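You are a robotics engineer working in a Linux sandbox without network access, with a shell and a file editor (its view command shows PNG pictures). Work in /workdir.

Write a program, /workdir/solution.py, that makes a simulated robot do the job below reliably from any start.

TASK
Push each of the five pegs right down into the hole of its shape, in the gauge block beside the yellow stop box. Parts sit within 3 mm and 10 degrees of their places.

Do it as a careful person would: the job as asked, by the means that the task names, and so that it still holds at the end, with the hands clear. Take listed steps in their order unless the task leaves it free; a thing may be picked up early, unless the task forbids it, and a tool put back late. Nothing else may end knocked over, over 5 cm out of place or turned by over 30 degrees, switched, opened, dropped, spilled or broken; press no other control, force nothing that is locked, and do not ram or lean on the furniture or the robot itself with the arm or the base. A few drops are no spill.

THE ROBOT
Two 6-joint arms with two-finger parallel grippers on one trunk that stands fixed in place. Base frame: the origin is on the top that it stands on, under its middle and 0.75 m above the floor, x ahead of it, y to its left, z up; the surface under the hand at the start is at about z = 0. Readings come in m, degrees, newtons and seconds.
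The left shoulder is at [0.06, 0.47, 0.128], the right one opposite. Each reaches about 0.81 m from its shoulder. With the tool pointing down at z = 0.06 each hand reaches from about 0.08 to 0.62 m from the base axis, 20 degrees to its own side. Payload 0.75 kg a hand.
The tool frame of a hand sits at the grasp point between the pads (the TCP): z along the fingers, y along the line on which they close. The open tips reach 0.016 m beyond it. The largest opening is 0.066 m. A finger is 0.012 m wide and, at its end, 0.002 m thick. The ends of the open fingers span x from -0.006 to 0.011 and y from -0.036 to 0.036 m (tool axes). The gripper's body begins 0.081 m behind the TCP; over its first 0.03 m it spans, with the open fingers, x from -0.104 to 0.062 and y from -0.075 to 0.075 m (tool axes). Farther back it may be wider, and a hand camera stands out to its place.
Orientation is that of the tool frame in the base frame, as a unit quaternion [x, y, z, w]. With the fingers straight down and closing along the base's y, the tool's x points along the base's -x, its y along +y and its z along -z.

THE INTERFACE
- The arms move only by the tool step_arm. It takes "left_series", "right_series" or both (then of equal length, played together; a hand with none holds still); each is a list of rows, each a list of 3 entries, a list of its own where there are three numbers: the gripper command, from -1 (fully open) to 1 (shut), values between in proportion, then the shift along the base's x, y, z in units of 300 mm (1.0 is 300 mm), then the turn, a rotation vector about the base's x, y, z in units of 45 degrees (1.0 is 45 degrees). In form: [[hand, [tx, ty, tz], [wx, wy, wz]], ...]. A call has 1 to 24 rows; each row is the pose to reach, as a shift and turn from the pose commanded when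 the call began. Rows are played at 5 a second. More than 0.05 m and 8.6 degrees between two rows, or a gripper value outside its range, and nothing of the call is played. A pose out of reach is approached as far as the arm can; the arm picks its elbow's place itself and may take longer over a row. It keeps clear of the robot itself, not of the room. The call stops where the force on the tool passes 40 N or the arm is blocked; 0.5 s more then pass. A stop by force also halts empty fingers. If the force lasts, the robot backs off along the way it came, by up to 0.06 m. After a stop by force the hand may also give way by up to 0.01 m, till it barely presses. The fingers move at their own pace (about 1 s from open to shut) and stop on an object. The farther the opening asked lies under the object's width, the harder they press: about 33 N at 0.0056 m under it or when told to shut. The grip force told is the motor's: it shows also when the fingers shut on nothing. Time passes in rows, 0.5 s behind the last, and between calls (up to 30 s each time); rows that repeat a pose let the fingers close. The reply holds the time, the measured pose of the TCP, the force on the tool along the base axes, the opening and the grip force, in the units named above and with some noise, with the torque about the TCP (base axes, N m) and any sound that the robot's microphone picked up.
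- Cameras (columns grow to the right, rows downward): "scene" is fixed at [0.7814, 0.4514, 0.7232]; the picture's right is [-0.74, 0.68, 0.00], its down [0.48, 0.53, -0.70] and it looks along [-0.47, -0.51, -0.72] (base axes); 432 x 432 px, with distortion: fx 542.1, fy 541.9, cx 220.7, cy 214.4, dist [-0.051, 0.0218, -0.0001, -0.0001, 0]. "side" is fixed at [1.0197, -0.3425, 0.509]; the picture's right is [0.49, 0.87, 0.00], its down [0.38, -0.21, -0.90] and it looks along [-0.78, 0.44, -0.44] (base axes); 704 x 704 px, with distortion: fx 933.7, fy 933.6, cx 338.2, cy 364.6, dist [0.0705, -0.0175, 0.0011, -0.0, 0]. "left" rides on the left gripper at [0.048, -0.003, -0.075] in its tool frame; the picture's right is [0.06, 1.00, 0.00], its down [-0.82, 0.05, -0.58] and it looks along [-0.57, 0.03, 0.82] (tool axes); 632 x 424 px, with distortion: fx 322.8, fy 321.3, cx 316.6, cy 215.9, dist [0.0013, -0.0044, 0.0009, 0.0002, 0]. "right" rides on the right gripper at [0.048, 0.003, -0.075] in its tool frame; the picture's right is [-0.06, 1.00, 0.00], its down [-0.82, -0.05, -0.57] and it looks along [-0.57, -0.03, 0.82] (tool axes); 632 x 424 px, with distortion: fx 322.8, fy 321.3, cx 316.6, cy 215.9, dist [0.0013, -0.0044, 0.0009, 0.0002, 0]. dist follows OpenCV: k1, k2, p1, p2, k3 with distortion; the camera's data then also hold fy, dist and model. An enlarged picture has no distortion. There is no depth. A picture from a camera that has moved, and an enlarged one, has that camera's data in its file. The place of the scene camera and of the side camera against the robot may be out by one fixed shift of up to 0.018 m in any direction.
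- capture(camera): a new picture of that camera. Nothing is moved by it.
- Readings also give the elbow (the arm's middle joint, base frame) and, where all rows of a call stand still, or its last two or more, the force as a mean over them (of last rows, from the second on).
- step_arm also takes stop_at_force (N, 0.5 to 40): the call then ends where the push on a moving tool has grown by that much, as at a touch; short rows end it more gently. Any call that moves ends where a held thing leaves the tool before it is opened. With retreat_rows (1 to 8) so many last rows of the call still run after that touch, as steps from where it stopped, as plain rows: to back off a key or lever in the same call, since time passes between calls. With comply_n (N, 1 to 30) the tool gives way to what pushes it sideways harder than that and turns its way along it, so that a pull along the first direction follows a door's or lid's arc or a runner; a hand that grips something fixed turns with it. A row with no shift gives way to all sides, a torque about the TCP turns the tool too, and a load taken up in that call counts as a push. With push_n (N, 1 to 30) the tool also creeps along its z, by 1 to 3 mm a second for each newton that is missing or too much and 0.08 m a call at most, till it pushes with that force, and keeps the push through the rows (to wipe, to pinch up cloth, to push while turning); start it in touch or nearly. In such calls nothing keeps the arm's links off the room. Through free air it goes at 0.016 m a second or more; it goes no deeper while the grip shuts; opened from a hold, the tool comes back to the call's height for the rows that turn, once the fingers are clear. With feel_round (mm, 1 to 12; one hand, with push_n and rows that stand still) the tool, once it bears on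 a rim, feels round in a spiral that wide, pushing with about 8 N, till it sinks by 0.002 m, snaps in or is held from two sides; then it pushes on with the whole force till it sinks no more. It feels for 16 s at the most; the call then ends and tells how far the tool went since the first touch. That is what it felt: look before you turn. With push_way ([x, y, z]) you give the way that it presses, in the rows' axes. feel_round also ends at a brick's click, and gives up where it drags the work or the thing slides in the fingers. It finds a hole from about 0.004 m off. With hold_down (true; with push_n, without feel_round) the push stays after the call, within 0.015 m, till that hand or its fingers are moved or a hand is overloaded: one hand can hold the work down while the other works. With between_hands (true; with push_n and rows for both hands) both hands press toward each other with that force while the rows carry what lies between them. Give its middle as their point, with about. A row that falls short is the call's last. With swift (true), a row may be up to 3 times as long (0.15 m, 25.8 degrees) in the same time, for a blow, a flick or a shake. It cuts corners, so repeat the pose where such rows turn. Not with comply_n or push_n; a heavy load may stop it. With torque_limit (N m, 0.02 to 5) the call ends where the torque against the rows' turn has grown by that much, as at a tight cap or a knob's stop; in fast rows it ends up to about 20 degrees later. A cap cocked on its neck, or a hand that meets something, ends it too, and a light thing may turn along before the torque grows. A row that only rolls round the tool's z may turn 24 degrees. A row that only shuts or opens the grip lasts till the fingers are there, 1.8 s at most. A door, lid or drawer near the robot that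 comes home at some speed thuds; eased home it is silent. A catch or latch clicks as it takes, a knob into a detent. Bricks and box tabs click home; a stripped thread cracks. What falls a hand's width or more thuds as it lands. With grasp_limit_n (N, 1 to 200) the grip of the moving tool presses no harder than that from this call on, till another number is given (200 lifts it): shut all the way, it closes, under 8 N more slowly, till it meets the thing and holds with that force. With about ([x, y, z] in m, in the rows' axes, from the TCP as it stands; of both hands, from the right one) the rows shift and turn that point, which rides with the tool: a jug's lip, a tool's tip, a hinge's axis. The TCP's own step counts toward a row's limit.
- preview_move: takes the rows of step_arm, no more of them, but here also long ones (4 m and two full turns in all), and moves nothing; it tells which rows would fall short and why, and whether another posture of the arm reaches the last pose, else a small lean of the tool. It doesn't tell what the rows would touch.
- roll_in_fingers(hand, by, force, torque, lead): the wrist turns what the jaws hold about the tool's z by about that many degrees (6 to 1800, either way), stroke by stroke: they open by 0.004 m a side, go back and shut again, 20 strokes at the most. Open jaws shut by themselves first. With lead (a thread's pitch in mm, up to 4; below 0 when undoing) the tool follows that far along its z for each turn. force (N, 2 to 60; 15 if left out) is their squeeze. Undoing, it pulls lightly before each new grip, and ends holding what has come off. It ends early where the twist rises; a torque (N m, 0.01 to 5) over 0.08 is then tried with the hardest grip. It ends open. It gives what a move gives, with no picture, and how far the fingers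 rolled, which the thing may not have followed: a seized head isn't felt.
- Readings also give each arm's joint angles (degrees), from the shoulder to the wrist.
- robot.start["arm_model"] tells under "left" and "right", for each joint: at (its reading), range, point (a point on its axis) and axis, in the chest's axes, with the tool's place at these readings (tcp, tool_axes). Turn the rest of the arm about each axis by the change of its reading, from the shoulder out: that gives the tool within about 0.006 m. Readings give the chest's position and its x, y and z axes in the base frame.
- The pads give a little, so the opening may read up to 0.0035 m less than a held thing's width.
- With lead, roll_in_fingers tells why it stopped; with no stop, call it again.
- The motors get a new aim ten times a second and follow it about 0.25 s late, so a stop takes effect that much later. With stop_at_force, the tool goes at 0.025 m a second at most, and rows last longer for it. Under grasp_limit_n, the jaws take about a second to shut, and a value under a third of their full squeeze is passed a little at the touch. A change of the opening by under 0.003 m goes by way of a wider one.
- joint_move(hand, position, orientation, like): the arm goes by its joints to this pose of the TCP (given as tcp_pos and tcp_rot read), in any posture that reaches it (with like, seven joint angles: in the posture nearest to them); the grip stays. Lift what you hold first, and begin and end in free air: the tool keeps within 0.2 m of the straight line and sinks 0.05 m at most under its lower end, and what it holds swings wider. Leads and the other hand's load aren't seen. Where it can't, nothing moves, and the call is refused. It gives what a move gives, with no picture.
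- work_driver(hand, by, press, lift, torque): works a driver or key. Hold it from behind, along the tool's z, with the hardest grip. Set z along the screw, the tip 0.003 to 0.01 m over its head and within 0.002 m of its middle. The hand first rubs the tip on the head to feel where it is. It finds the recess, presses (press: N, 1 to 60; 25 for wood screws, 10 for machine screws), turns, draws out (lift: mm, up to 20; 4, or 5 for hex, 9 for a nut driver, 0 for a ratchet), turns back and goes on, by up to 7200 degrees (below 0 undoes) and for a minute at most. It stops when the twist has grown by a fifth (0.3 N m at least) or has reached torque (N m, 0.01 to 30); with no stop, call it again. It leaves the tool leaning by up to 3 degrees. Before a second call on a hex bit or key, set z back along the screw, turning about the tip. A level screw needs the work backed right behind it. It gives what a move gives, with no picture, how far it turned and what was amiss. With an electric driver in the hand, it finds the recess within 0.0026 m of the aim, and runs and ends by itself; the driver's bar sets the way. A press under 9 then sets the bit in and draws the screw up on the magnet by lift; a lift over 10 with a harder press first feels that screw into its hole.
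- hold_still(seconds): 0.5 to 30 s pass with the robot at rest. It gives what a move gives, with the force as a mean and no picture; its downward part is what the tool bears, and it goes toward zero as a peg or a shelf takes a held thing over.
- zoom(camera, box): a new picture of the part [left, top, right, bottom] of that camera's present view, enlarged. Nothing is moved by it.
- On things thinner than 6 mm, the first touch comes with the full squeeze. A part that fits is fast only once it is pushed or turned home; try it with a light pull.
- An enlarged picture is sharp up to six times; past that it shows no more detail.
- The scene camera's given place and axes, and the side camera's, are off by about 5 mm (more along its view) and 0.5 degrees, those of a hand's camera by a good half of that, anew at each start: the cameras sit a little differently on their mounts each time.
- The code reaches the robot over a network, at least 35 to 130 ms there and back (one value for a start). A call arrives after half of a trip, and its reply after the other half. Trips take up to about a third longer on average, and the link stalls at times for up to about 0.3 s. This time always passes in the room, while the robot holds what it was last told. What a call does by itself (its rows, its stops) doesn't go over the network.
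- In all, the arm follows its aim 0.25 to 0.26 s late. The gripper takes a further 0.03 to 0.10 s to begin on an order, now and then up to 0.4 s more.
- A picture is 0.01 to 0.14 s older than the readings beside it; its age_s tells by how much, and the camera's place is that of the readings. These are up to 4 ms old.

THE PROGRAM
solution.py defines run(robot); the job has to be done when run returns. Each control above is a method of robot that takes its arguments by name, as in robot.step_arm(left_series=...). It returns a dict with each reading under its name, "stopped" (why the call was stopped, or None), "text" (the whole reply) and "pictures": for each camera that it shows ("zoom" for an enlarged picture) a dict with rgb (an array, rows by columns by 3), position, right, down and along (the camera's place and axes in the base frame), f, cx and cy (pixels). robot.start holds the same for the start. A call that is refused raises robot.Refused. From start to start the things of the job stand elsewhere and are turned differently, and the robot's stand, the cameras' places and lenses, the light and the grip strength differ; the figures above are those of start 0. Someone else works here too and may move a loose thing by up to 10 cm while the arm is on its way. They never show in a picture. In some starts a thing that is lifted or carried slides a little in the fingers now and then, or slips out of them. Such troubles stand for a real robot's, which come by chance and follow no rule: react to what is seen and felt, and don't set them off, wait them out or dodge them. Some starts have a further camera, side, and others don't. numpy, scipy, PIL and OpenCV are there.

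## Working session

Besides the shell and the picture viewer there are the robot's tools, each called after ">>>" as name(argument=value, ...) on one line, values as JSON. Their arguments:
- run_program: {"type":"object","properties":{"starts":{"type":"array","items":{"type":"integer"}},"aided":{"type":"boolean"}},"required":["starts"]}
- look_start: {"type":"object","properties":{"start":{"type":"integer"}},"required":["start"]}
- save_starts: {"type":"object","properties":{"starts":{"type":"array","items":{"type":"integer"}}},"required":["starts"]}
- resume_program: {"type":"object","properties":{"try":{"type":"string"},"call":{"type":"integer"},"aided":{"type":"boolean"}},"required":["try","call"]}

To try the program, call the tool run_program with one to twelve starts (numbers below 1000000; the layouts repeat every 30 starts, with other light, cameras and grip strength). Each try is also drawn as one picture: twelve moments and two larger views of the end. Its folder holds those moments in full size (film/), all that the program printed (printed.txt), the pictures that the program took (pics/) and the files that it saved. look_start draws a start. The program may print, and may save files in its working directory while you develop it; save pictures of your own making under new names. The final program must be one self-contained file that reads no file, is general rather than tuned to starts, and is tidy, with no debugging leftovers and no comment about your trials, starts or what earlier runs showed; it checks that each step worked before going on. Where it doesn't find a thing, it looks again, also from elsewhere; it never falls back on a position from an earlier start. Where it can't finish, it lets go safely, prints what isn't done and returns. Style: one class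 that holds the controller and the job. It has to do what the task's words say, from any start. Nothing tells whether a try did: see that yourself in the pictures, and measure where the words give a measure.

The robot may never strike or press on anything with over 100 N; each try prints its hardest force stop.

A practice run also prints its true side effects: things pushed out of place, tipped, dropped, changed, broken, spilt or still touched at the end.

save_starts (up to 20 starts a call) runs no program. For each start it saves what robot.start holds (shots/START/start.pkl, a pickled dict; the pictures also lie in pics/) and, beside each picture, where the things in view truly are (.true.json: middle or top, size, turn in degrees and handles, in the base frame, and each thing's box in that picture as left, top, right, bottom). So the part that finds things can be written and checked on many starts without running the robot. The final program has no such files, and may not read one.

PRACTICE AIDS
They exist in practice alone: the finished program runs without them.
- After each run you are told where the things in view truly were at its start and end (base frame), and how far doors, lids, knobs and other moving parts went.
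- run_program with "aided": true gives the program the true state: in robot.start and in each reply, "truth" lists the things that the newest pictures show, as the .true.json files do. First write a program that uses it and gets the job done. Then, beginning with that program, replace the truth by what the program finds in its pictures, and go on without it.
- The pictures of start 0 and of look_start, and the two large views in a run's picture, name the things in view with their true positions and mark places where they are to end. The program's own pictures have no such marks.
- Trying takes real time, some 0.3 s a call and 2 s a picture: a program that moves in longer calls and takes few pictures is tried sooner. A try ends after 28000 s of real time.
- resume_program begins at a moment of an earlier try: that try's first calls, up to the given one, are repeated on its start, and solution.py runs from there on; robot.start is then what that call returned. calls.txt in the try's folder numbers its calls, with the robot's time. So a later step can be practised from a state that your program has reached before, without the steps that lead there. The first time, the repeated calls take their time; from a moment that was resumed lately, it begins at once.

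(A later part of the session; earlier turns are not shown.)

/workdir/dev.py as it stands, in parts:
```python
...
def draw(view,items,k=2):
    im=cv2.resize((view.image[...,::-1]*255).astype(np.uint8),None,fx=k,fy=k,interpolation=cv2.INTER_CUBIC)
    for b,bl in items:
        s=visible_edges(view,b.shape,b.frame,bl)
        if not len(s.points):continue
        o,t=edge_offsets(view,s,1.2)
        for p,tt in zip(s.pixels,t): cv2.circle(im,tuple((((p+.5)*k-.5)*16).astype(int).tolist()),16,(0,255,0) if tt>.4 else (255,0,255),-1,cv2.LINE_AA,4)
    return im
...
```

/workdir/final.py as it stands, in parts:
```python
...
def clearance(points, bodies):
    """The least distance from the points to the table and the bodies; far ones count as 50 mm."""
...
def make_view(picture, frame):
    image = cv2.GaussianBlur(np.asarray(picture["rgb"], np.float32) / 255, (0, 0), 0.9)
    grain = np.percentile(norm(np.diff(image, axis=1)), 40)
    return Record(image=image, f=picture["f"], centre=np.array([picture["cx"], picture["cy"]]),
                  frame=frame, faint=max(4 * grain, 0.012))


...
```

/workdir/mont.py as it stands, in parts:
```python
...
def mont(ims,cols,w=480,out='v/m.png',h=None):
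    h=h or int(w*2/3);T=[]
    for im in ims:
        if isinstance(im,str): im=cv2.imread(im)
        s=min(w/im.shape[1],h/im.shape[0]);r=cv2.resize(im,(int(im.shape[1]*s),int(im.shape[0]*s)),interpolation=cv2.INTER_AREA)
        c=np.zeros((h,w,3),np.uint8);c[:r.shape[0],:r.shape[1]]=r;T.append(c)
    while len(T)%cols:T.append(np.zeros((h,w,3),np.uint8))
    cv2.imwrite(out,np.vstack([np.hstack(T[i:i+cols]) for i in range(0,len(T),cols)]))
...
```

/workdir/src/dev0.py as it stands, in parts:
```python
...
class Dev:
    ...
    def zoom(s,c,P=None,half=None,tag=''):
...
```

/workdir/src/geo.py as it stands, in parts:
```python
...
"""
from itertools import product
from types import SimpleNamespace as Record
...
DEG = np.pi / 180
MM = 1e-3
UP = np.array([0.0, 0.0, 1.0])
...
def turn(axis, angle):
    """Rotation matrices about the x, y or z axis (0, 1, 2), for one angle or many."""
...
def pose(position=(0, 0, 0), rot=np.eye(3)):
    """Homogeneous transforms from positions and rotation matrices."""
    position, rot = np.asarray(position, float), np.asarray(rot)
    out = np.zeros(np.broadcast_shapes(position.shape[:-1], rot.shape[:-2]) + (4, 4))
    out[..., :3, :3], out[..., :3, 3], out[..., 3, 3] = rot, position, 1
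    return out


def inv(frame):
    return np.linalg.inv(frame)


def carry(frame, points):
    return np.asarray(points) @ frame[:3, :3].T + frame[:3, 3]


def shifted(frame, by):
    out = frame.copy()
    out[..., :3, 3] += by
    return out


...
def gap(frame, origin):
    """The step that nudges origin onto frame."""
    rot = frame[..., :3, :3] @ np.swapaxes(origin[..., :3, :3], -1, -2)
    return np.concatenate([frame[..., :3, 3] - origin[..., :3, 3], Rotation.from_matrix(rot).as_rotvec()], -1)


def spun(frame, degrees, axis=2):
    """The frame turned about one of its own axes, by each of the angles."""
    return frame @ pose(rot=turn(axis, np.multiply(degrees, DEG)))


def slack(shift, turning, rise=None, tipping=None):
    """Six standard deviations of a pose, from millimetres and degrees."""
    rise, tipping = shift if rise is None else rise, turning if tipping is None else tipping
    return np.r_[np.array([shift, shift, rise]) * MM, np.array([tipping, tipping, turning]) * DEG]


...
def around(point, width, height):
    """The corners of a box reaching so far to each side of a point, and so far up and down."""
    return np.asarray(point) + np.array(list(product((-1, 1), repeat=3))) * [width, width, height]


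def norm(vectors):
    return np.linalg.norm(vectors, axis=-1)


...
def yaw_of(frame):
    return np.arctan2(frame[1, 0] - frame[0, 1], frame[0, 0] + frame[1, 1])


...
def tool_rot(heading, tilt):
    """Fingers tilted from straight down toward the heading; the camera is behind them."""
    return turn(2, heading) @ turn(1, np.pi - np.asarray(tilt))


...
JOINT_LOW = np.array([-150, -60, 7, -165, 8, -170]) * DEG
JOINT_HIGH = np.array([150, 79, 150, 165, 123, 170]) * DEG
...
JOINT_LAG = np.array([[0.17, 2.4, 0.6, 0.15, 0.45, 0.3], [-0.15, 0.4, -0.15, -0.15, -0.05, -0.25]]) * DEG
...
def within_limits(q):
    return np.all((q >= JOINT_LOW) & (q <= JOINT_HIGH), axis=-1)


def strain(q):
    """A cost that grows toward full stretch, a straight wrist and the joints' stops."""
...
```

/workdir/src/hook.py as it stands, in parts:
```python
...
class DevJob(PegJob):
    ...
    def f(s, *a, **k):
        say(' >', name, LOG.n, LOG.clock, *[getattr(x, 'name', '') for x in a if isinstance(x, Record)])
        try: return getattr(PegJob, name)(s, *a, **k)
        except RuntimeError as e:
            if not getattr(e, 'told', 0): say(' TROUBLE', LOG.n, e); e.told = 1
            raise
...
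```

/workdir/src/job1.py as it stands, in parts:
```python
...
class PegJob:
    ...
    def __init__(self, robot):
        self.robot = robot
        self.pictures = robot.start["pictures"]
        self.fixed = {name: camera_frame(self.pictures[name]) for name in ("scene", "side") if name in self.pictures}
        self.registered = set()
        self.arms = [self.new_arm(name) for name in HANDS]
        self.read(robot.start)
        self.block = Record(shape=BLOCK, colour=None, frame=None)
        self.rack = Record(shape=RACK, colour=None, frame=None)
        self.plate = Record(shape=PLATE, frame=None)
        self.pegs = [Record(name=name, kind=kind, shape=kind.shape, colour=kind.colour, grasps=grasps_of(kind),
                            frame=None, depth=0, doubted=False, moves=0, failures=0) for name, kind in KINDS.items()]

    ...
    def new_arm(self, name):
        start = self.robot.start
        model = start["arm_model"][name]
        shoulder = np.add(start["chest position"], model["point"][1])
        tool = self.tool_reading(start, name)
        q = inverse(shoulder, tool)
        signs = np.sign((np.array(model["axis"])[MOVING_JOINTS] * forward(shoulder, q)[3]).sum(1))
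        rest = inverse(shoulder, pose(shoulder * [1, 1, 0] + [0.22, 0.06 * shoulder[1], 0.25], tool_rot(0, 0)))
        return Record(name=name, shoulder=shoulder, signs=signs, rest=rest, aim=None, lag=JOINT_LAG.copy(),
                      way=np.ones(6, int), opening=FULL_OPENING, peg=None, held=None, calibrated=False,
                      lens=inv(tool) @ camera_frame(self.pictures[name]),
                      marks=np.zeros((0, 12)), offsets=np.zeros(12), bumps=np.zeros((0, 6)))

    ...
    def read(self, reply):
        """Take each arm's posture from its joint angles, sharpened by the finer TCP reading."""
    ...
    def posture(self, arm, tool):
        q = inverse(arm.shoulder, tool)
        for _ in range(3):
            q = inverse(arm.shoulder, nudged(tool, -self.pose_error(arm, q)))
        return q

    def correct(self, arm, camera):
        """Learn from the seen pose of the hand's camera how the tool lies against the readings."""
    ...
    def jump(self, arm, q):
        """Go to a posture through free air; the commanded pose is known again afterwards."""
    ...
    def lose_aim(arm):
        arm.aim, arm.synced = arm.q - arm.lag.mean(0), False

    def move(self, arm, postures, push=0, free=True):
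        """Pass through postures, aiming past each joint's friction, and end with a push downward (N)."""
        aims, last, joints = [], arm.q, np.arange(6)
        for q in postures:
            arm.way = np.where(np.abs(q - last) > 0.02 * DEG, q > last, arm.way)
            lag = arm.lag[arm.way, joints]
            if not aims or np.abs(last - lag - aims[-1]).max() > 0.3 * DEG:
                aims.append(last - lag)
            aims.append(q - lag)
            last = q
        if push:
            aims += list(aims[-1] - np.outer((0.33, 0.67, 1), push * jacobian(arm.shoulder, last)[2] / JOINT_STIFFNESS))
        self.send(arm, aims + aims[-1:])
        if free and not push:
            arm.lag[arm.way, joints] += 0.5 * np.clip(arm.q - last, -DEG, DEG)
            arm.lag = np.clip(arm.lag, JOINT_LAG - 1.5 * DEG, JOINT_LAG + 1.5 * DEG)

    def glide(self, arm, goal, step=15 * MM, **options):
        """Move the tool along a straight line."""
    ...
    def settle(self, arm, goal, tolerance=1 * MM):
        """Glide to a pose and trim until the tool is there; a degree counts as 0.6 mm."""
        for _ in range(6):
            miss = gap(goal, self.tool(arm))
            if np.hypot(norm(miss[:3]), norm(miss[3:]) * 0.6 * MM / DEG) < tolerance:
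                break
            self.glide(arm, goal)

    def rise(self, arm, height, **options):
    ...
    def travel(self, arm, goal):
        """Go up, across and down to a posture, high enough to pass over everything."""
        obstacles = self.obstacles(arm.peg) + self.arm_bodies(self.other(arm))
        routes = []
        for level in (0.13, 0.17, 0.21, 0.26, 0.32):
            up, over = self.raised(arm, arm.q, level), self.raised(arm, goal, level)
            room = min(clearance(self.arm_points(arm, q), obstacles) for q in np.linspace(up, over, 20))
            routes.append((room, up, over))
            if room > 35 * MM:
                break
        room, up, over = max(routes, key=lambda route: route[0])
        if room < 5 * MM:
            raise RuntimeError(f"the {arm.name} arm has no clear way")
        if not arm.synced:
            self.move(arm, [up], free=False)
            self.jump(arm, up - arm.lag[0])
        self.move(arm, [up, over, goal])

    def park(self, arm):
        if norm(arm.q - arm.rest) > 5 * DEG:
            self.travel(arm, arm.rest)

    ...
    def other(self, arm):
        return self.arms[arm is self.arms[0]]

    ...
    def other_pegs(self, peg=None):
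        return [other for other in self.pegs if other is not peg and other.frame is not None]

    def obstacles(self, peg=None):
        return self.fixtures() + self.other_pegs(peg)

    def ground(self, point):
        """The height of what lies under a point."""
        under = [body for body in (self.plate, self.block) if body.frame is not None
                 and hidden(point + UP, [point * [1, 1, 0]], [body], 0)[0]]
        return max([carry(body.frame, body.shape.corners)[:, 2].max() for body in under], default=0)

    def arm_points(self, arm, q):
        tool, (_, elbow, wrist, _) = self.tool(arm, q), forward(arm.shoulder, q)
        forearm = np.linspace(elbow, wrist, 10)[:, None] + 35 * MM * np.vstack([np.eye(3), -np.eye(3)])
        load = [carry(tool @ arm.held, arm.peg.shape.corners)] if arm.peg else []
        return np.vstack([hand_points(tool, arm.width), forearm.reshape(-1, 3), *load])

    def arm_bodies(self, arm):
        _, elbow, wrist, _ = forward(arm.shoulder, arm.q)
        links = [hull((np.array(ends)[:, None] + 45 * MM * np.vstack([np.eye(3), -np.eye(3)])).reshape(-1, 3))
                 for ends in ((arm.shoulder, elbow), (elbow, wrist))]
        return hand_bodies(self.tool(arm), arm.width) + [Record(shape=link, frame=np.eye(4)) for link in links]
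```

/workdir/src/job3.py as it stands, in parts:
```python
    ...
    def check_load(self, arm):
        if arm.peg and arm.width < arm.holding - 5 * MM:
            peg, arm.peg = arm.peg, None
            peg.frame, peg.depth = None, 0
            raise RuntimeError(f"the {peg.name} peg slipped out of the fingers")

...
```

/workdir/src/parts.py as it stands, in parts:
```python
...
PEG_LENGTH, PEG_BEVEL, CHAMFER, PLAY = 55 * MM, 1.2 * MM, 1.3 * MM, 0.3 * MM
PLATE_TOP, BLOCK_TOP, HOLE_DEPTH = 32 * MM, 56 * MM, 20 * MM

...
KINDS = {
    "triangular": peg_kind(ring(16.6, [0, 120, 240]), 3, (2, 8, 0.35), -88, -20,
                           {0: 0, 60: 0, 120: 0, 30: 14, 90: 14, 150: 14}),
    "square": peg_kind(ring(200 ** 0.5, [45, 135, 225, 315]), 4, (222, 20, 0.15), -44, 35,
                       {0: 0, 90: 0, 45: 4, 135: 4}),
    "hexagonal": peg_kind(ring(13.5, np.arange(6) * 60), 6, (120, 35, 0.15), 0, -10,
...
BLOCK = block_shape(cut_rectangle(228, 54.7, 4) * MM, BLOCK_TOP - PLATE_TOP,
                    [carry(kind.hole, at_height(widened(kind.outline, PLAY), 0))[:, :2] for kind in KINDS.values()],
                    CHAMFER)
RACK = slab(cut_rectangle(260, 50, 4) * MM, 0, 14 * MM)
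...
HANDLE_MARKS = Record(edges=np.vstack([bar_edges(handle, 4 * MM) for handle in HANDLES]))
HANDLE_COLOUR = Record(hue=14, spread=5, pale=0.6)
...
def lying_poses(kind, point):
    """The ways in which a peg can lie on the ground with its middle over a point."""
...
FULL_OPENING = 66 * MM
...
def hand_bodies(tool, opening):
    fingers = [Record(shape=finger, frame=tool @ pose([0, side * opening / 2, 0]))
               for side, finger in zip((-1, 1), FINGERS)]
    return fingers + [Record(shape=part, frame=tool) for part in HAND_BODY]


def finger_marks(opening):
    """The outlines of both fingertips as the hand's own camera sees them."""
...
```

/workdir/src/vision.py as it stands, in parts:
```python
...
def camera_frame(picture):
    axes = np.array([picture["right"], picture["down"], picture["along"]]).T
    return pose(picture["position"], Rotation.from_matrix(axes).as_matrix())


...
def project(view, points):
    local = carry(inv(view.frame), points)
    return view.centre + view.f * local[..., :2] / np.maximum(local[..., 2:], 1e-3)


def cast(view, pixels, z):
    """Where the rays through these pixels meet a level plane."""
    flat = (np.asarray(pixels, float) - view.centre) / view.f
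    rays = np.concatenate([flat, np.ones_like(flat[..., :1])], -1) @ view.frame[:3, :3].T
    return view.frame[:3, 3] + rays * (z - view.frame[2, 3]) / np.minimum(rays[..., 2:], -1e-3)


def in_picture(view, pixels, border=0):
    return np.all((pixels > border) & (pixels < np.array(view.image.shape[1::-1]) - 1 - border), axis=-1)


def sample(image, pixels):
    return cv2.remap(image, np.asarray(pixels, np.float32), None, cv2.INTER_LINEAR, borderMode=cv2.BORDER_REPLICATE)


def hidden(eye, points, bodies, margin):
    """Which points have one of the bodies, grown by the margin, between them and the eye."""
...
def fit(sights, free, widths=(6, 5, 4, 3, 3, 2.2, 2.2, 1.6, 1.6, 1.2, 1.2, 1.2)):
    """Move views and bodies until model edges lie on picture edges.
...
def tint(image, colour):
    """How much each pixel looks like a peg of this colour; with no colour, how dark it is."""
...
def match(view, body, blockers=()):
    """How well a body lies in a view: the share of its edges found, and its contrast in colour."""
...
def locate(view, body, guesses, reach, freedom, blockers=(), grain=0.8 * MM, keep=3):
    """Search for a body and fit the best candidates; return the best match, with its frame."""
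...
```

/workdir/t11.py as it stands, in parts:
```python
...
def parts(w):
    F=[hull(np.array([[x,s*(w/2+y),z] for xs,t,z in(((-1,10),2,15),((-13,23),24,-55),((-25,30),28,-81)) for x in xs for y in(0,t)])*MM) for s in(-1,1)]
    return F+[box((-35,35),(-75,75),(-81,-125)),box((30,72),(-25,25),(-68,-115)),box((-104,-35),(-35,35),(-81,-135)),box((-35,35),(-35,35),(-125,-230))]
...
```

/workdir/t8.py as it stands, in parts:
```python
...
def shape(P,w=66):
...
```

```bash
cd /workdir && cat dev.py mont.py; tail -30 runs/008_start3/calls.txt | cut -c1-200; cat runs/008_start3/printed.txt
```

```text
import pickle,glob,json,time,sys

for _f in ('geo','shapes','vision','parts'): exec(compile(open(f'/workdir/src/{_f}.py').read(),_f,'exec'))
from mont import mont
from rect import truth
np.set_printoptions(precision=2,suppress=True,linewidth=200)
def dv(m,d,z=None,t=None): return np.r_[m*MM,m*MM,(m if z is None else z)*MM,(d if t is None else t)*DEG,(d if t is None else t)*DEG,d*DEG]
def draw(view,items,k=2):
    im=cv2.resize((view.image[...,::-1]*255).astype(np.uint8),None,fx=k,fy=k,interpolation=cv2.INTER_CUBIC)
    for b,bl in items:
        s=visible_edges(view,b.shape,b.frame,bl)
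        if not len(s.points):continue
        o,t=edge_offsets(view,s,1.2)
        for p,tt in zip(s.pixels,t): cv2.circle(im,tuple((((p+.5)*k-.5)*16).astype(int).tolist()),16,(0,255,0) if tt>.4 else (255,0,255),-1,cv2.LINE_AA,4)
    return im
def blockbody(T):
    b=T['gauge block'];return Record(shape=BLOCK,colour=None,frame=pose(b['centre'][:2]+[BLOCK_TOP],turn(2,b['yaw']*DEG)))
def pegbody(T,n):
    b=T[n+' peg'];k=KINDS[n];off={'triangular':60,'hexagonal':30}.get(n,0)
    c=np.array(b['centre']);R=turn(2,(b['yaw']+off)*DEG)
    d={'triangular':-4.2,'half-round':-4}.get(n,0)*MM
    if n=='triangular': c=c-turn(2,b['yaw']*DEG)[:,0]*d
    else: c=c+R[:,0]*d
    return Record(name=n,shape=k.shape,colour=k.colour,frame=pose([c[0],c[1],b['foot_top_z'][0]],R))
def fmt(g): return np.r_[g[:3]/MM,g[3:]/DEG]
import cv2,sys,numpy as np
def mont(ims,cols,w=480,out='v/m.png',h=None):
    h=h or int(w*2/3);T=[]
    for im in ims:
        if isinstance(im,str): im=cv2.imread(im)
        s=min(w/im.shape[1],h/im.shape[0]);r=cv2.resize(im,(int(im.shape[1]*s),int(im.shape[0]*s)),interpolation=cv2.INTER_AREA)
        c=np.zeros((h,w,3),np.uint8);c[:r.shape[0],:r.shape[1]]=r;T.append(c)
    while len(T)%cols:T.append(np.zeros((h,w,3),np.uint8))
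    cv2.imwrite(out,np.vstack([np.hstack(T[i:i+cols]) for i in range(0,len(T),cols)]))
if __name__=='__main__': mont(sys.argv[3:],int(sys.argv[1]),int(sys.argv[2]))
294 447.3 s step_arm
295 447.3 s zoom
296 447.4 s zoom
297 450.6 s step_arm
298 451.8 s step_arm
299 452.9 s step_arm
300 454.1 s step_arm
301 455.3 s step_arm
302 456.4 s step_arm
303 456.5 s zoom
304 456.6 s zoom
305 459.4 s step_arm
306 460.6 s step_arm
307 461.7 s step_arm
308 462.9 s step_arm
309 464.9 s step_arm
310 464.9 s zoom
311 465.0 s zoom
312 469.0 s step_arm
313 469.1 s zoom
314 469.2 s zoom
315 472.8 s step_arm
316 474.2 s step_arm
317 475.9 s step_arm
318 477.7 s step_arm
319 477.8 s zoom
320 478.3 s zoom
321 484.2 s step_arm
322 486.0 s step_arm
323 490.2 s step_arm
depths [np.float64(18.9), np.float64(18.4), np.float64(18.7), np.float64(18.5), np.float64(18.4)] calls 323 clock 490.2
```

```bash
cd /workdir && ls runs/008_start3/pics | head -8 && python3 mont.py 2 760 runs/008_start3/pics/{048,155,175,180}_zoom.png
```

```text
000_left.json
000_left.png
000_right.json
000_right.png
000_scene.json
000_scene.png
000_side.json
000_side.png[ WARN:0@0.028] global loadsave.cpp:275 findDecoder imread_('runs/008_start3/pics/048_zoom.png'): can't open/read file: check file path/integrity
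Traceback (most recent call last):
  File "/workdir/mont.py", line 10, in <module>
    if __name__=='__main__': mont(sys.argv[3:],int(sys.argv[1]),int(sys.argv[2]))
                             ~~~~^^^^^^^^^^^^^^^^^^^^^^^^^^^^^^^^^^^^^^^^^^^^^^^^
  File "/workdir/mont.py", line 6, in mont
    s=min(w/im.shape[1],h/im.shape[0]);r=cv2.resize(im,(int(im.shape[1]*s),int(im.shape[0]*s)),interpolation=cv2.INTER_AREA)
            ^^^^^^^^
AttributeError: 'NoneType' object has no attribute 'shape'
```

View /workdir/v/m.png

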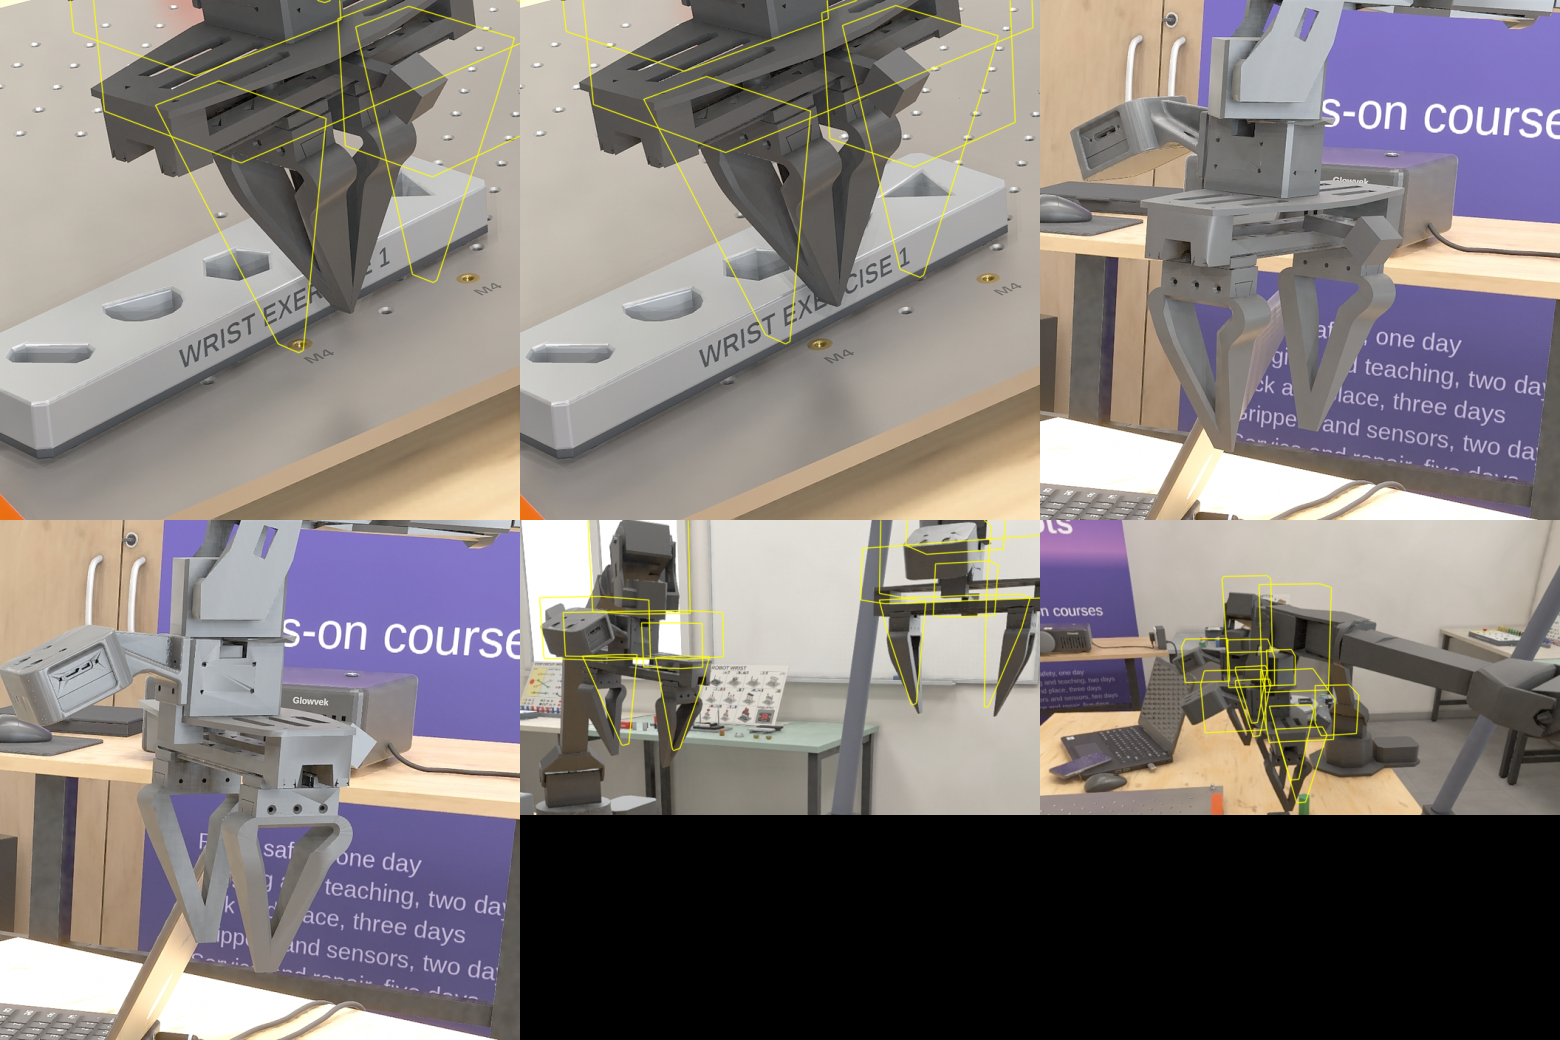

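```bash
cd /workdir && ls runs/008_start3/pics | grep png | tr '\n' ' ' | cut -c1-1500; echo; grep -c zoom runs/008_start3/calls.txt; ls -la runs/008_start3/pics | sed -n 10,16p
```

```text
000_left.png 000_right.png 000_scene.png 000_side.png 003_zoom.png 004_zoom.png 006_zoom.png 007_zoom.png 010_zoom.png 016_zoom.png 020_zoom.png 021_zoom.png 022_zoom.png 023_zoom.png 024_zoom.png 025_zoom.png 026_zoom.png 027_zoom.png 028_zoom.png 029_zoom.png 033_zoom.png 038_zoom.png 041_zoom.png 052_zoom.png 058_zoom.png 059_zoom.png 064_zoom.png 065_zoom.png 070_zoom.png 071_zoom.png 076_zoom.png 077_zoom.png 080_zoom.png 081_zoom.png 087_zoom.png 088_zoom.png 093_zoom.png 094_zoom.png 096_zoom.png 097_zoom.png 100_zoom.png 102_zoom.png 106_zoom.png 110_zoom.png 114_zoom.png 115_zoom.png 119_zoom.png 120_zoom.png 128_zoom.png 129_zoom.png 137_zoom.png 138_zoom.png 141_zoom.png 142_zoom.png 147_zoom.png 148_zoom.png 153_zoom.png 154_zoom.png 155_zoom.png 158_zoom.png 161_zoom.png 168_zoom.png 178_zoom.png 183_zoom.png 184_zoom.png 186_zoom.png 187_zoom.png 195_zoom.png 196_zoom.png 204_zoom.png 205_zoom.png 210_zoom.png 211_zoom.png 220_zoom.png 221_zoom.png 224_zoom.png 225_zoom.png 233_zoom.png 234_zoom.png 238_zoom.png 239_zoom.png 243_zoom.png 244_zoom.png 247_zoom.png 248_zoom.png 253_zoom.png 254_zoom.png 259_zoom.png 260_zoom.png 263_zoom.png 265_zoom.png 269_zoom.png 272_zoom.png 276_zoom.png 277_zoom.png 280_zoom.png 281_zoom.png 288_zoom.png 289_zoom.png 291_zoom.png 292_zoom.png 294_zoom.png 295_zoom.png 301_zoom.png 302_zoom.png 306_zoom.png 310_zoom.png 313_zoom.png 315_zoom.png 324_zoom.png 330_zoom.png 331_zoom.png 335_zoom.png 336_zoom.png 344_zoom.png 345

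118
-rw-r--r-- 1 agent agent    272 Jan  1  1970 000_side.json
-rw-r--r-- 1 agent agent 693548 Jan  1  1970 000_side.png
-rw-r--r-- 1 agent agent    198 Jan  1  1970 003_zoom.json
-rw-r--r-- 1 agent agent 252056 Jan  1  1970 003_zoom.png
-rw-r--r-- 1 agent agent    199 Jan  1  1970 004_zoom.json
-rw-r--r-- 1 agent agent 209687 Jan  1  1970 004_zoom.png
-rw-r--r-- 1 agent agent    199 Jan  1  1970 006_zoom.json
```

```bash
cd /workdir && cat > show.py <<'E'
"""show.py RUN cols w n1 n2 ... : zoom pictures of these calls with the last fits drawn"""
import sys
from dev import *
def pics(run):
    calls=[int(l.split()[0]) for l in open(run+'/calls.txt') if l.split()[-1]=='zoom' or ' zoom' in l]
    files=sorted(glob.glob(run+'/pics/*_zoom.png'),key=lambda f:int(f.split('/')[-1].split('_')[0]))
    assert len(calls)==len(files),(len(calls),len(files))
    return dict(zip(calls,files))
SH={'block':BLOCK,'rack':RACK,'handles':HANDLE_MARKS,**{n:k.shape for n,k in KINDS.items()}}
def getview(P,f):
    return make_view(dict(rgb=cv2.imread(P[f['n']])[...,::-1],f=f['f'],cx=f['centre'][0],cy=f['centre'][1]),f['view'])
def blk(f): return [Record(frame=a,shape=Record(faces=b)) for a,b in f['blockers']]
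def shown(run,n,k=2,plain=False):
    P=pics(run);F=[f for f in pickle.load(open(run+'/fits.pkl','rb')) if f['n']==n and f['name'] in SH]
    if not F or plain: return cv2.resize(cv2.imread(P[n]),None,fx=k,fy=k,interpolation=cv2.INTER_CUBIC)
    last={f['name']:f for f in F};v=getview(P,F[-1])
    return draw(v,[(Record(shape=SH[n_],frame=v.frame@inv(f['view'])@f['frame']),[Record(frame=v.frame@inv(f['view'])@b.frame,shape=b.shape) for b in blk(f)]) for n_,f in last.items()],k)
if __name__=='__main__':
    run=glob.glob('runs/'+sys.argv[1]+'*')[0] if not sys.argv[1].startswith('runs') else sys.argv[1]
    mont([shown(run,abs(int(n)),plain=int(n)<0) for n in sys.argv[4:]],int(sys.argv[2]),int(sys.argv[3]))
E
python3 show.py 008 2 780 -48 -155 -175 63
```

```text
(no output)
```

View /workdir/v/m.png

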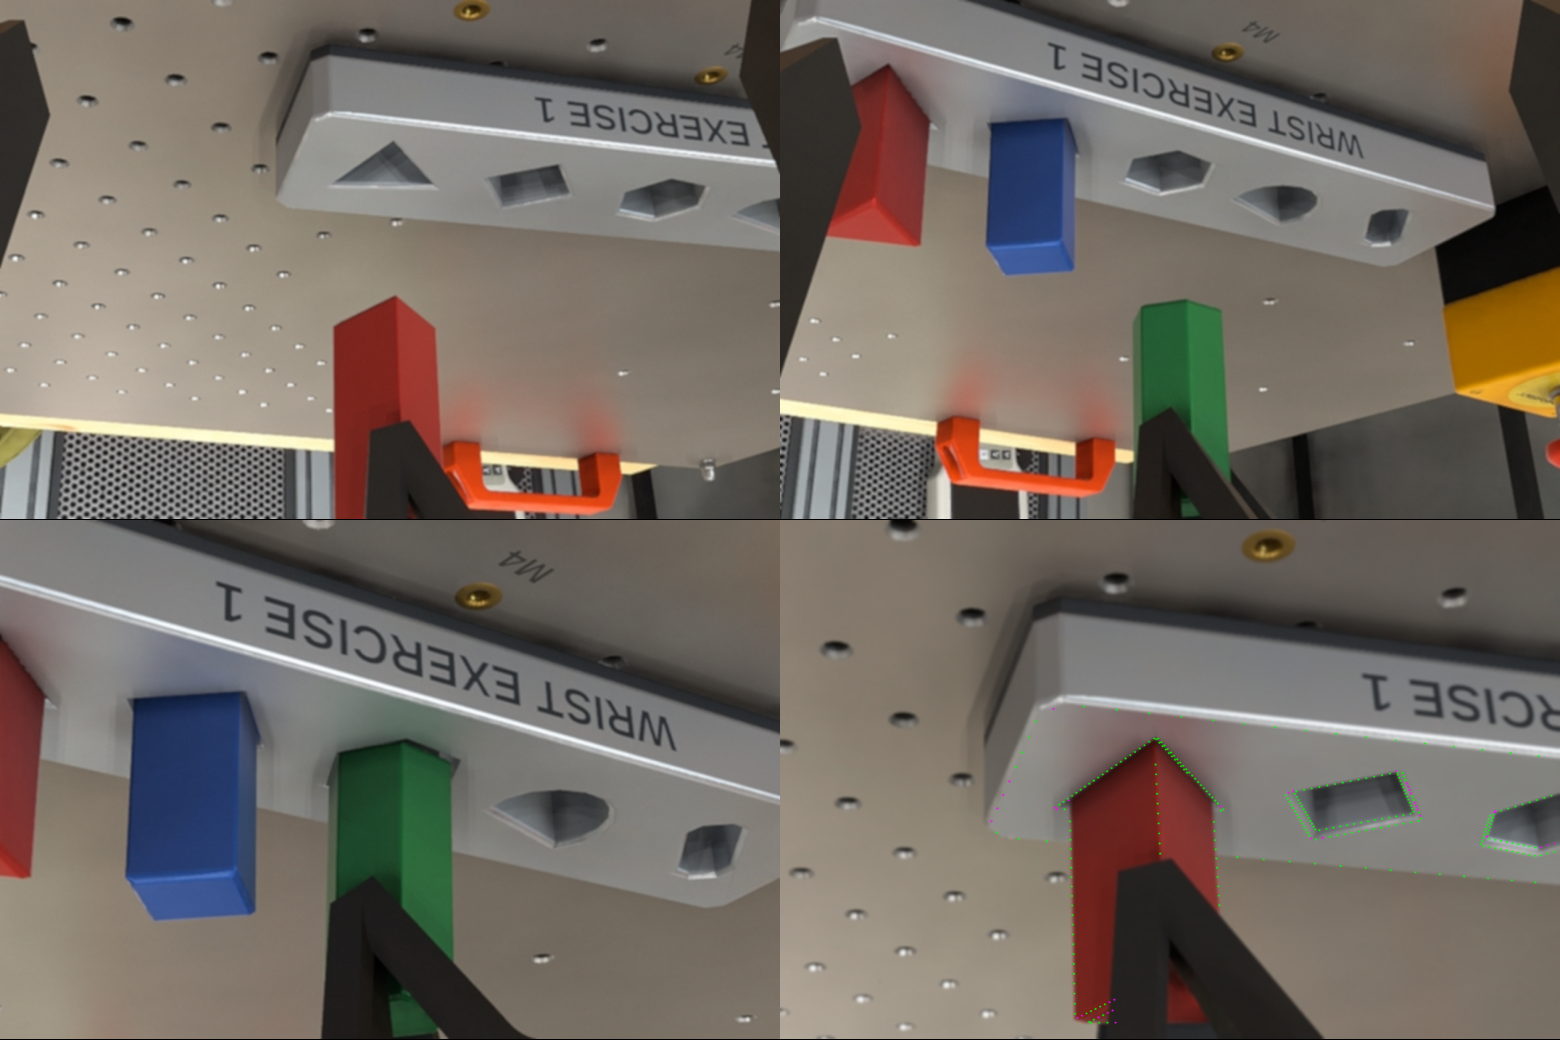

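```bash
cd /workdir && cp -r src src_v1 && python3 - <<'E'
import re
def sub(f,a,b,n=1):
    s=open(f).read(); assert s.count(a)>=1,(f,a); assert n!=1 or s.count(a)==1,(f,a,s.count(a)); open(f,'w').write(s.replace(a,b))
f='src/parts.py'
sub(f,"32 * MM, 56 * MM, 20 * MM","32 * MM, 56 * MM, 18 * MM")
f='src/job1.py'
sub(f,'''        self.fixed = {name: camera_frame(self.pictures[name]) for name in ("scene", "side") if name in self.pictures}
        self.registered = set()
''','''        self.fixed = [Record(name=name, fixed=True, frame=camera_frame(self.pictures[name]), calibrated=False)
                      for name in ("scene", "side") if name in self.pictures]
''')
sub(f,'''        return Record(name=name, shoulder=shoulder, signs=signs, rest=rest, aim=None, lag=JOINT_LAG.copy(),
                      way=np.ones(6, int), opening=FULL_OPENING, peg=None, held=None, calibrated=False,
                      lens=inv(tool) @ camera_frame(self.pictures[name]),
''','''        return Record(name=name, shoulder=shoulder, signs=signs, rest=rest, opening=FULL_OPENING,
                      aim=q - JOINT_LAG.mean(0), synced=False, lag=JOINT_LAG.copy(), way=np.ones(6, int),
                      peg=None, held=None, hold_width=0, hold_cost=0,
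                      fixed=False, calibrated=False, lens=inv(tool) @ camera_frame(self.pictures[name]),
''')
sub(f,'''        if free and not push:
            arm.lag''','''        if not free or push:
            return
        if np.abs(arm.q - last).max() > 4 * DEG:
            self.lose_aim(arm)
        else:
            arm.lag''')
sub(f,'''        """Glide to a pose and trim until the tool is there; a degree counts as 0.6 mm."""
        for _ in range(6):
            miss = gap(goal, self.tool(arm))
            if np.hypot(norm(miss[:3]), norm(miss[3:]) * 0.6 * MM / DEG) < tolerance:
                break
            self.glide(arm, goal)
''','''        """Glide to a pose and trim until the tool is there; height and turn count for less than place."""
        for _ in range(5):
            self.glide(arm, goal)
            miss = norm(gap(goal, self.tool(arm)) / slack(1, 1.6, rise=1.5)) * MM
            if miss < tolerance:
                break
        if miss > tolerance + 5 * MM:
            raise RuntimeError(f"the {arm.name} hand does not get to its place")
''')
sub(f,'''        if not arm.synced:
            self.move(arm, [up], free=False)
            self.jump(arm, up - arm.lag[0])
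''','''        if not arm.synced:
            self.move(arm, [up], free=False)
            with suppress(self.robot.Refused):
                self.jump(arm, np.clip(arm.q - arm.lag[0], JOINT_LOW, JOINT_HIGH))
''')
sub('src/geo.py',"from itertools import product","from contextlib import suppress\nfrom itertools import product")
E
cat > src/job2.py <<'E'
    # ------------------------------------------------------------ looking

    def snap(self, camera, points):
        """An enlarged picture of these points from a fixed camera or from an arm's."""
        frame = camera.frame if camera.fixed else self.tool(camera) @ camera.lens
        whole = self.pictures[camera.name]
        size = np.array(whole["rgb"].shape[1::-1])
        lens = Record(frame=frame, f=whole["f"], centre=np.array([whole["cx"], whole["cy"]]))
        pixels = project(lens, points).clip(0, size)
        extent = size * np.clip((np.ptp(pixels, axis=0) / size).max(), 1 / 6, 1)
        low = ((pixels.min(0) + pixels.max(0) - extent) / 2).clip(0, size - extent)
        reply = self.robot.zoom(camera=camera.name, box=[int(edge) for edge in (*low, *(low + extent))])
        return make_view(reply["pictures"]["zoom"], frame)

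    def fingers(self, camera):
        """What of a hand stands in its own camera's view."""
        return [] if camera.fixed else hand_bodies(self.tool(camera), camera.width)[:2]

    def register(self, view, blockers, reach=25 * MM):
        """The move that puts a view where it must be to see the block so; None if the block is not made out."""
        found = locate(view, self.block, spun(self.block.frame, (-5, -2.5, 0, 2.5, 5)), reach, slack(10, 3),
                       blockers + self.other_pegs())
        return self.block.frame @ inv(found.frame) if found.edges > 0.55 and found.count > 40 else None

    def aim_camera(self, arm, subject, crossing=None):
        """Take a hand to where its camera sees the subject (points) well, if possible across a direction."""
        options = np.array(list(product((0.2, 0.25, 0.3, 0.36), np.arange(-180, 180, 15) * DEG, (25, 35, 45, 55))))
        distance, heading, elevation = options.T
        rots = tool_rot(heading, (55 - elevation) * DEG)
        eyes = subject.mean(0) - distance[:, None] * (rots @ arm.lens[:3, 2])
        postures = self.posture(arm, pose(eyes - rots @ arm.lens[:3, 3], rots))
        costs = strain(postures) + 12 * distance + ((elevation - (50 if crossing is None else 35)) / 15) ** 2
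        if crossing is not None:
            costs += 3 * np.cos(heading - crossing) ** 2
        worker = self.arm_bodies(self.other(arm))
        blockers = worker + self.other_pegs(self.other(arm).peg) * (crossing is not None)
        for k in np.flatnonzero(costs < 20):
            costs[k] += 15 * hidden(eyes[k], subject, blockers, 2 * MM).mean()
        for k in np.argsort(costs)[:np.sum(costs < 20)]:
            if clearance(self.arm_points(arm, postures[k]), worker + self.obstacles()) > 45 * MM:
                self.travel(arm, postures[k])
                return True
        return False

    def watcher(self, arm, hole):
        """The camera that gives a second view of a hole: the other hand's, else the least hindered fixed one."""
        subject = around(hole[:3, 3] + UP * 12 * MM, 15 * MM, 10 * MM)
        tool = hole @ inv(arm.held)
        if self.aim_camera(self.other(arm), subject, crossing=np.arctan2(*tool[1::-1, 1]) - np.pi / 2):
            return self.other(arm)
        blockers = hand_bodies(tool, arm.width) + self.other_pegs(arm.peg)
        return min(self.fixed, key=lambda camera: hidden(camera.frame[:3, 3], subject, blockers, 2 * MM).mean())

    def calibrate(self, camera):
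        """Bring a camera into line with the block; a hand's camera is first placed by its fingertips."""
        if camera.fixed:
            view = self.snap(camera, carry(self.block.frame, BLOCK.corners * 1.35))
        else:
            self.aim_camera(camera, carry(self.block.frame, BLOCK.corners))
            view = self.snap(camera, around(self.tool(camera)[:3, 3], 0.3, 0.3))
            view.frame, tips = camera.lens, finger_marks(camera.width)
            found = locate(view, tips, [tips.frame], 10 * MM, slack(4, 0.3))
            if found.edges > 0.6:
                camera.lens = inv(found.frame) @ camera.lens
            view.frame = self.tool(camera) @ camera.lens
        shift = self.register(view, self.fingers(camera), 60 * MM)
        if shift is not None and camera.fixed:
            middle = self.block.frame[:3, 3]
            view.frame = shifted(view.frame, middle - carry(inv(shift), middle))
            fit([(view, self.block, self.other_pegs())], [(view, slack(12, 0.4))])
            camera.frame = view.frame
        elif shift is not None:
            self.correct(camera, shift @ view.frame)
        camera.calibrated = shift is not None

    def lookouts(self):
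        """The cameras to search with: the fixed ones, then each hand's from several places."""
        yield from self.fixed
        for (x, y), arm in product(((0.3, -0.05), (0.5, 0.1), (0.3, 0.15), (0.35, -0.2)), self.arms):
            point = np.array([x, y, 0.03])
            rot = tool_rot(np.arctan2(*(point - arm.shoulder)[1::-1]), 5 * DEG)
            q = self.posture(arm, pose(point - 0.36 * rot @ arm.lens[:3, 2] - rot @ arm.lens[:3, 3], rot))
            if within_limits(q):
                self.park(self.other(arm))
                self.travel(arm, q)
                yield arm

    def find_block(self):
        """Find the block, unless it is seen to stand where it stood."""
        places = [pose([x, y, BLOCK_TOP]) for x, y in product((0.42, 0.53, 0.64), (-0.01, 0.1, 0.21))]
        guesses = np.vstack([spun(place, np.arange(0, 360, 6)) for place in places])
        flat = slack(20, 5, rise=15, tipping=1)
        for camera in self.lookouts():
            if self.block.frame is not None:
                view = self.snap(camera, carry(self.block.frame, BLOCK.corners * 1.25))
                if match(view, self.block, self.fingers(camera) + self.other_pegs()).edges > 0.5:
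                    return
            view = self.snap(camera, around([0.53, 0.1, BLOCK_TOP], 0.25, 0.01))
            rough = locate(view, self.block, guesses, 60 * MM, flat, self.fingers(camera), 2.5 * MM, keep=6)
            if rough.score == 0:
                continue
            view = self.snap(camera, carry(rough.frame, BLOCK.corners * 1.25))
            found = locate(view, self.block, spun(rough.frame, (-2, 0, 2, 178, 180, 182)), 12 * MM, flat,
                           self.fingers(camera))
            if found.edges > 0.55 and found.contrast > 0.1:
                self.block.frame = pose([*found.frame[:2, 3], BLOCK_TOP], turn(2, yaw_of(found.frame)))
                return
        raise RuntimeError("the gauge block was not found")

    def find_fixtures(self):
        """Find the plate by its handles, and the rack."""
        flat = slack(20, 5, rise=2, tipping=0.3)
        handles = Record(shape=HANDLE_MARKS, colour=HANDLE_COLOUR, frame=None)
        for camera in self.lookouts():
            view, blockers = self.snap(camera, around([0.3, 0.05, 0.03], 0.33, 0.03)), self.fingers(camera)
            if self.plate.frame is None:
                found = locate(view, handles, spun(pose([0.36, 0.11, 0]), np.arange(-15, 16, 1.5)), 90 * MM, flat,
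                               blockers, 2.5 * MM)
                self.plate.frame = found.frame if found.contrast > 0.3 else None
            found = locate(view, self.rack, spun(pose([0.27, -0.05, 0]), np.arange(0, 180, 3)), 130 * MM, flat,
                           blockers, 2.5 * MM)
            if found.contrast > 0.4:
                self.rack.frame = found.frame
            if self.plate.frame is not None and (self.rack.frame is not None or not camera.fixed):
                return
        raise RuntimeError("the plate was not found")

    def spots(self, camera, peg):
        """Where to look for a peg: where it last was, then the patches of its colour, area by area."""
        if peg.frame is not None:
            yield carry(peg.frame, UP * PEG_LENGTH / 2)
        for middle in ((0.27, -0.06), (0.52, 0.1), (0.27, 0.2), (0.52, -0.2)):
            view = self.snap(camera, around([*middle, 0.03], 0.22, 0.02))
            grid = np.stack(np.meshgrid(*(np.arange(-0.22, 0.22, 2 * MM) + m for m in middle), [0.03]), -1)[:, :, 0]
            pixels = project(view, grid)
            shade = sample(tint(view.image, peg.colour), pixels) * in_picture(view, pixels)
            patch = cv2.GaussianBlur(shade, (0, 0), 3.5) - 1.5 * cv2.GaussianBlur(shade, (0, 0), 12)
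            for _ in range(3):
                row, column = np.unravel_index(patch.argmax(), patch.shape)
                if patch[row, column] > 0.1:
                    yield cast(view, pixels[row, column], self.ground(grid[row, column]) + 20 * MM)
                cv2.circle(patch, (int(column), int(row)), 18, 0, -1)

    def find_peg(self, peg):
        """Find a peg: in its hole, standing or lying. Its frame is None if it is nowhere to be seen."""
        for camera in self.lookouts():
            if peg.depth > 0 and self.sight_seat(camera, peg):
                return
            blockers = self.low_blockers(peg) + self.fingers(camera)
            for spot in self.spots(camera, peg):
                view = self.snap(camera, around(spot, 45 * MM, 35 * MM))
                foot = np.r_[spot[:2], self.ground(spot)]
                turns = np.arange(0, 360 / peg.kind.symmetry, 7.5)
                found = locate(view, peg, spun(pose(foot), turns), 20 * MM, slack(10, 6, 3, 0.7), blockers, keep=4)
                if found.edges < 0.8 or found.contrast < 0.4:
                    lying = locate(view, peg, lying_poses(peg.kind, foot), 20 * MM, slack(10, 6, 3, 5), blockers, keep=6)
                    found = max(found, lying, key=lambda candidate: candidate.score)
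                if found.edges > 0.6 and found.contrast > 0.3:
                    if peg.frame is None or norm(found.frame[:3, 3] - peg.frame[:3, 3]) > 4 * MM:
                        peg.doubted = False
                    peg.frame, peg.depth = found.frame, 0
                    return
        peg.frame, peg.depth = None, 0

    def sight_peg(self, arm, peg, reach):
        """Correct the hand's pose by the loose peg in front of it."""
        view = self.snap(arm, around(carry(peg.frame, UP * PEG_LENGTH / 2), reach + 20 * MM, reach + 28 * MM))
        blockers = self.fingers(arm) + (self.low_blockers(peg) if reach < 15 * MM else self.other_pegs(peg))
        guesses = pose(peg.frame[:3, 3], turn(2, np.arange(-8, 9, 4) * DEG) @ peg.frame[:3, :3])
        found = locate(view, peg, guesses, reach, slack(8, 3), blockers, keep=4)
        if found.edges < 0.5 or found.contrast < 0.25:
            raise RuntimeError(f"the {peg.name} peg is not where it was")
        if norm(gap(found.frame, peg.frame)[:3]) > 12 * MM and not peg.doubted:
            peg.doubted = True
            raise RuntimeError(f"the {peg.name} peg may have been moved")
        self.correct(arm, peg.frame @ inv(found.frame) @ view.frame)

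    def sight_load(self, arm, view=None):
        """Measure how the peg sits between the fingers."""
        peg, tool = arm.peg, self.tool(arm)
        self.check_load(arm)
        peg.frame = tool @ arm.held
        view = view or self.snap(arm, around(carry(peg.frame, UP * PEG_LENGTH / 2), 30 * MM, 38 * MM))
        blockers = self.fingers(arm) + [self.block] * int(peg.depth > 0)
        for swings in ((0,), np.arange(-45, 46, 5)):
            found = locate(view, peg, spun(tool, swings, axis=1) @ arm.held, 12 * MM, slack(4, 4), blockers, keep=4)
            if found.edges > 0.7 and found.contrast > 0.4:
                break
        if found.edges < 0.5 or found.contrast < 0.25:
            raise RuntimeError(f"the {peg.name} peg is not seen in the hand")
        peg.frame, arm.held = found.frame, inv(tool) @ found.frame

    def sight_hole(self, arm, hole, watcher):
        """Measure the held peg against the block, with the hand's own camera and the watching one."""
        peg = arm.peg
        area = np.vstack([around(hole[:3, 3], 55 * MM, 5 * MM), carry(self.tool(arm) @ arm.held, peg.shape.corners)])
        own, far = self.snap(arm, area), self.snap(watcher, area)
        self.sight_load(arm, own)
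        shifts = [self.register(own, self.fingers(arm))]
        hands = self.fingers(watcher) + hand_bodies(self.tool(arm), arm.width)
        far_shift = self.register(far, hands)
        if far_shift is not None:
            far.frame = far_shift @ far.frame
            found = locate(far, peg, [peg.frame], 20 * MM, slack(6, 3), hands + self.low_blockers(peg))
            if found.edges > 0.5 and found.contrast > 0.25:
                shifts.append(found.frame @ inv(peg.frame))
        start, results = (own.frame, peg.frame, far.frame), []
        for shift in [shift for shift in shifts if shift is not None]:
            own.frame, peg.frame, far.frame = shift @ start[0], shift @ start[1], start[2]
            hand = hand_bodies(own.frame @ inv(arm.lens), arm.width)
            views = [(own, hand[:2])] + [(far, hand + self.fingers(watcher))] * (far_shift is not None)
            sights = [(view, self.block, hands + self.other_pegs()) for view, hands in views]
            sights += [(view, peg, hands + self.low_blockers(peg)) for view, hands in views]
            fit(sights, [(own, slack(5, 2)), (peg, slack(5, 2)), (far, slack(10, 2))])
            results.append((sum(match(*sight).edges for sight in sights), own.frame, peg.frame, far.frame))
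        if not results:
            raise RuntimeError(f"the hole for the {peg.name} peg is not seen")
        _, own.frame, peg.frame, far.frame = max(results, key=lambda result: result[0])
        self.correct(arm, own.frame)
        if far_shift is not None and not watcher.fixed:
            self.correct(watcher, far.frame)
        arm.held, peg.depth = inv(self.tool(arm)) @ peg.frame, max(0, BLOCK_TOP - peg.frame[2, 3])

    def sight_seat(self, camera, peg):
        """Measure how deep a released peg stands in its hole; False if it is not seen there."""
        hole = self.block.frame @ peg.kind.hole
        peg.frame = shifted(hole, -UP * peg.depth)
        view = self.snap(camera, around(hole[:3, 3] + UP * 20 * MM, 60 * MM, 35 * MM))
        fingers = self.fingers(camera)
        shift = self.register(view, fingers)
        if shift is None:
            return False
        view.frame = shift @ view.frame
        fingers = [Record(shape=finger.shape, frame=shift @ finger.frame) for finger in fingers]
        guesses = [shifted(hole, -UP * depth) for depth in np.linspace(0, HOLE_DEPTH, 9)]
        found = locate(view, peg, guesses, 2 * MM, slack(0.4, 1, rise=5), fingers + self.low_blockers(peg))
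        if found.edges < 0.55 or found.contrast < 0.25:
            return False
        peg.frame, peg.depth = found.frame, max(0, BLOCK_TOP - found.frame[2, 3])
        return True
E
python3 - <<'E'
def sub(f,a,b,n=1):
    s=open(f).read(); assert s.count(a)==1,(f,a,s.count(a)); open(f,'w').write(s.replace(a,b))
sub('/workdir/src/job1.py','''    def ground(self, point):''','''    def low_blockers(self, peg):
        """What can hide a part of a peg: the block, the rack and the other pegs."""
        return [body for body in (self.block, self.rack) if body.frame is not None] + self.other_pegs(peg)

    def ground(self, point):''')
E
grep -n "def search" -A3 src/vision.py | head -5
```

```text
136:def search(view, body, frames, reach, blockers, grain, keep, level):
137-    """Slide each guessed pose of a body across the picture; return the best poses."""
138-    eye = view.frame[:3, 3]
139-    pixel = np.median(norm(np.asarray(frames)[:, :3, 3] - eye)) / view.f
```

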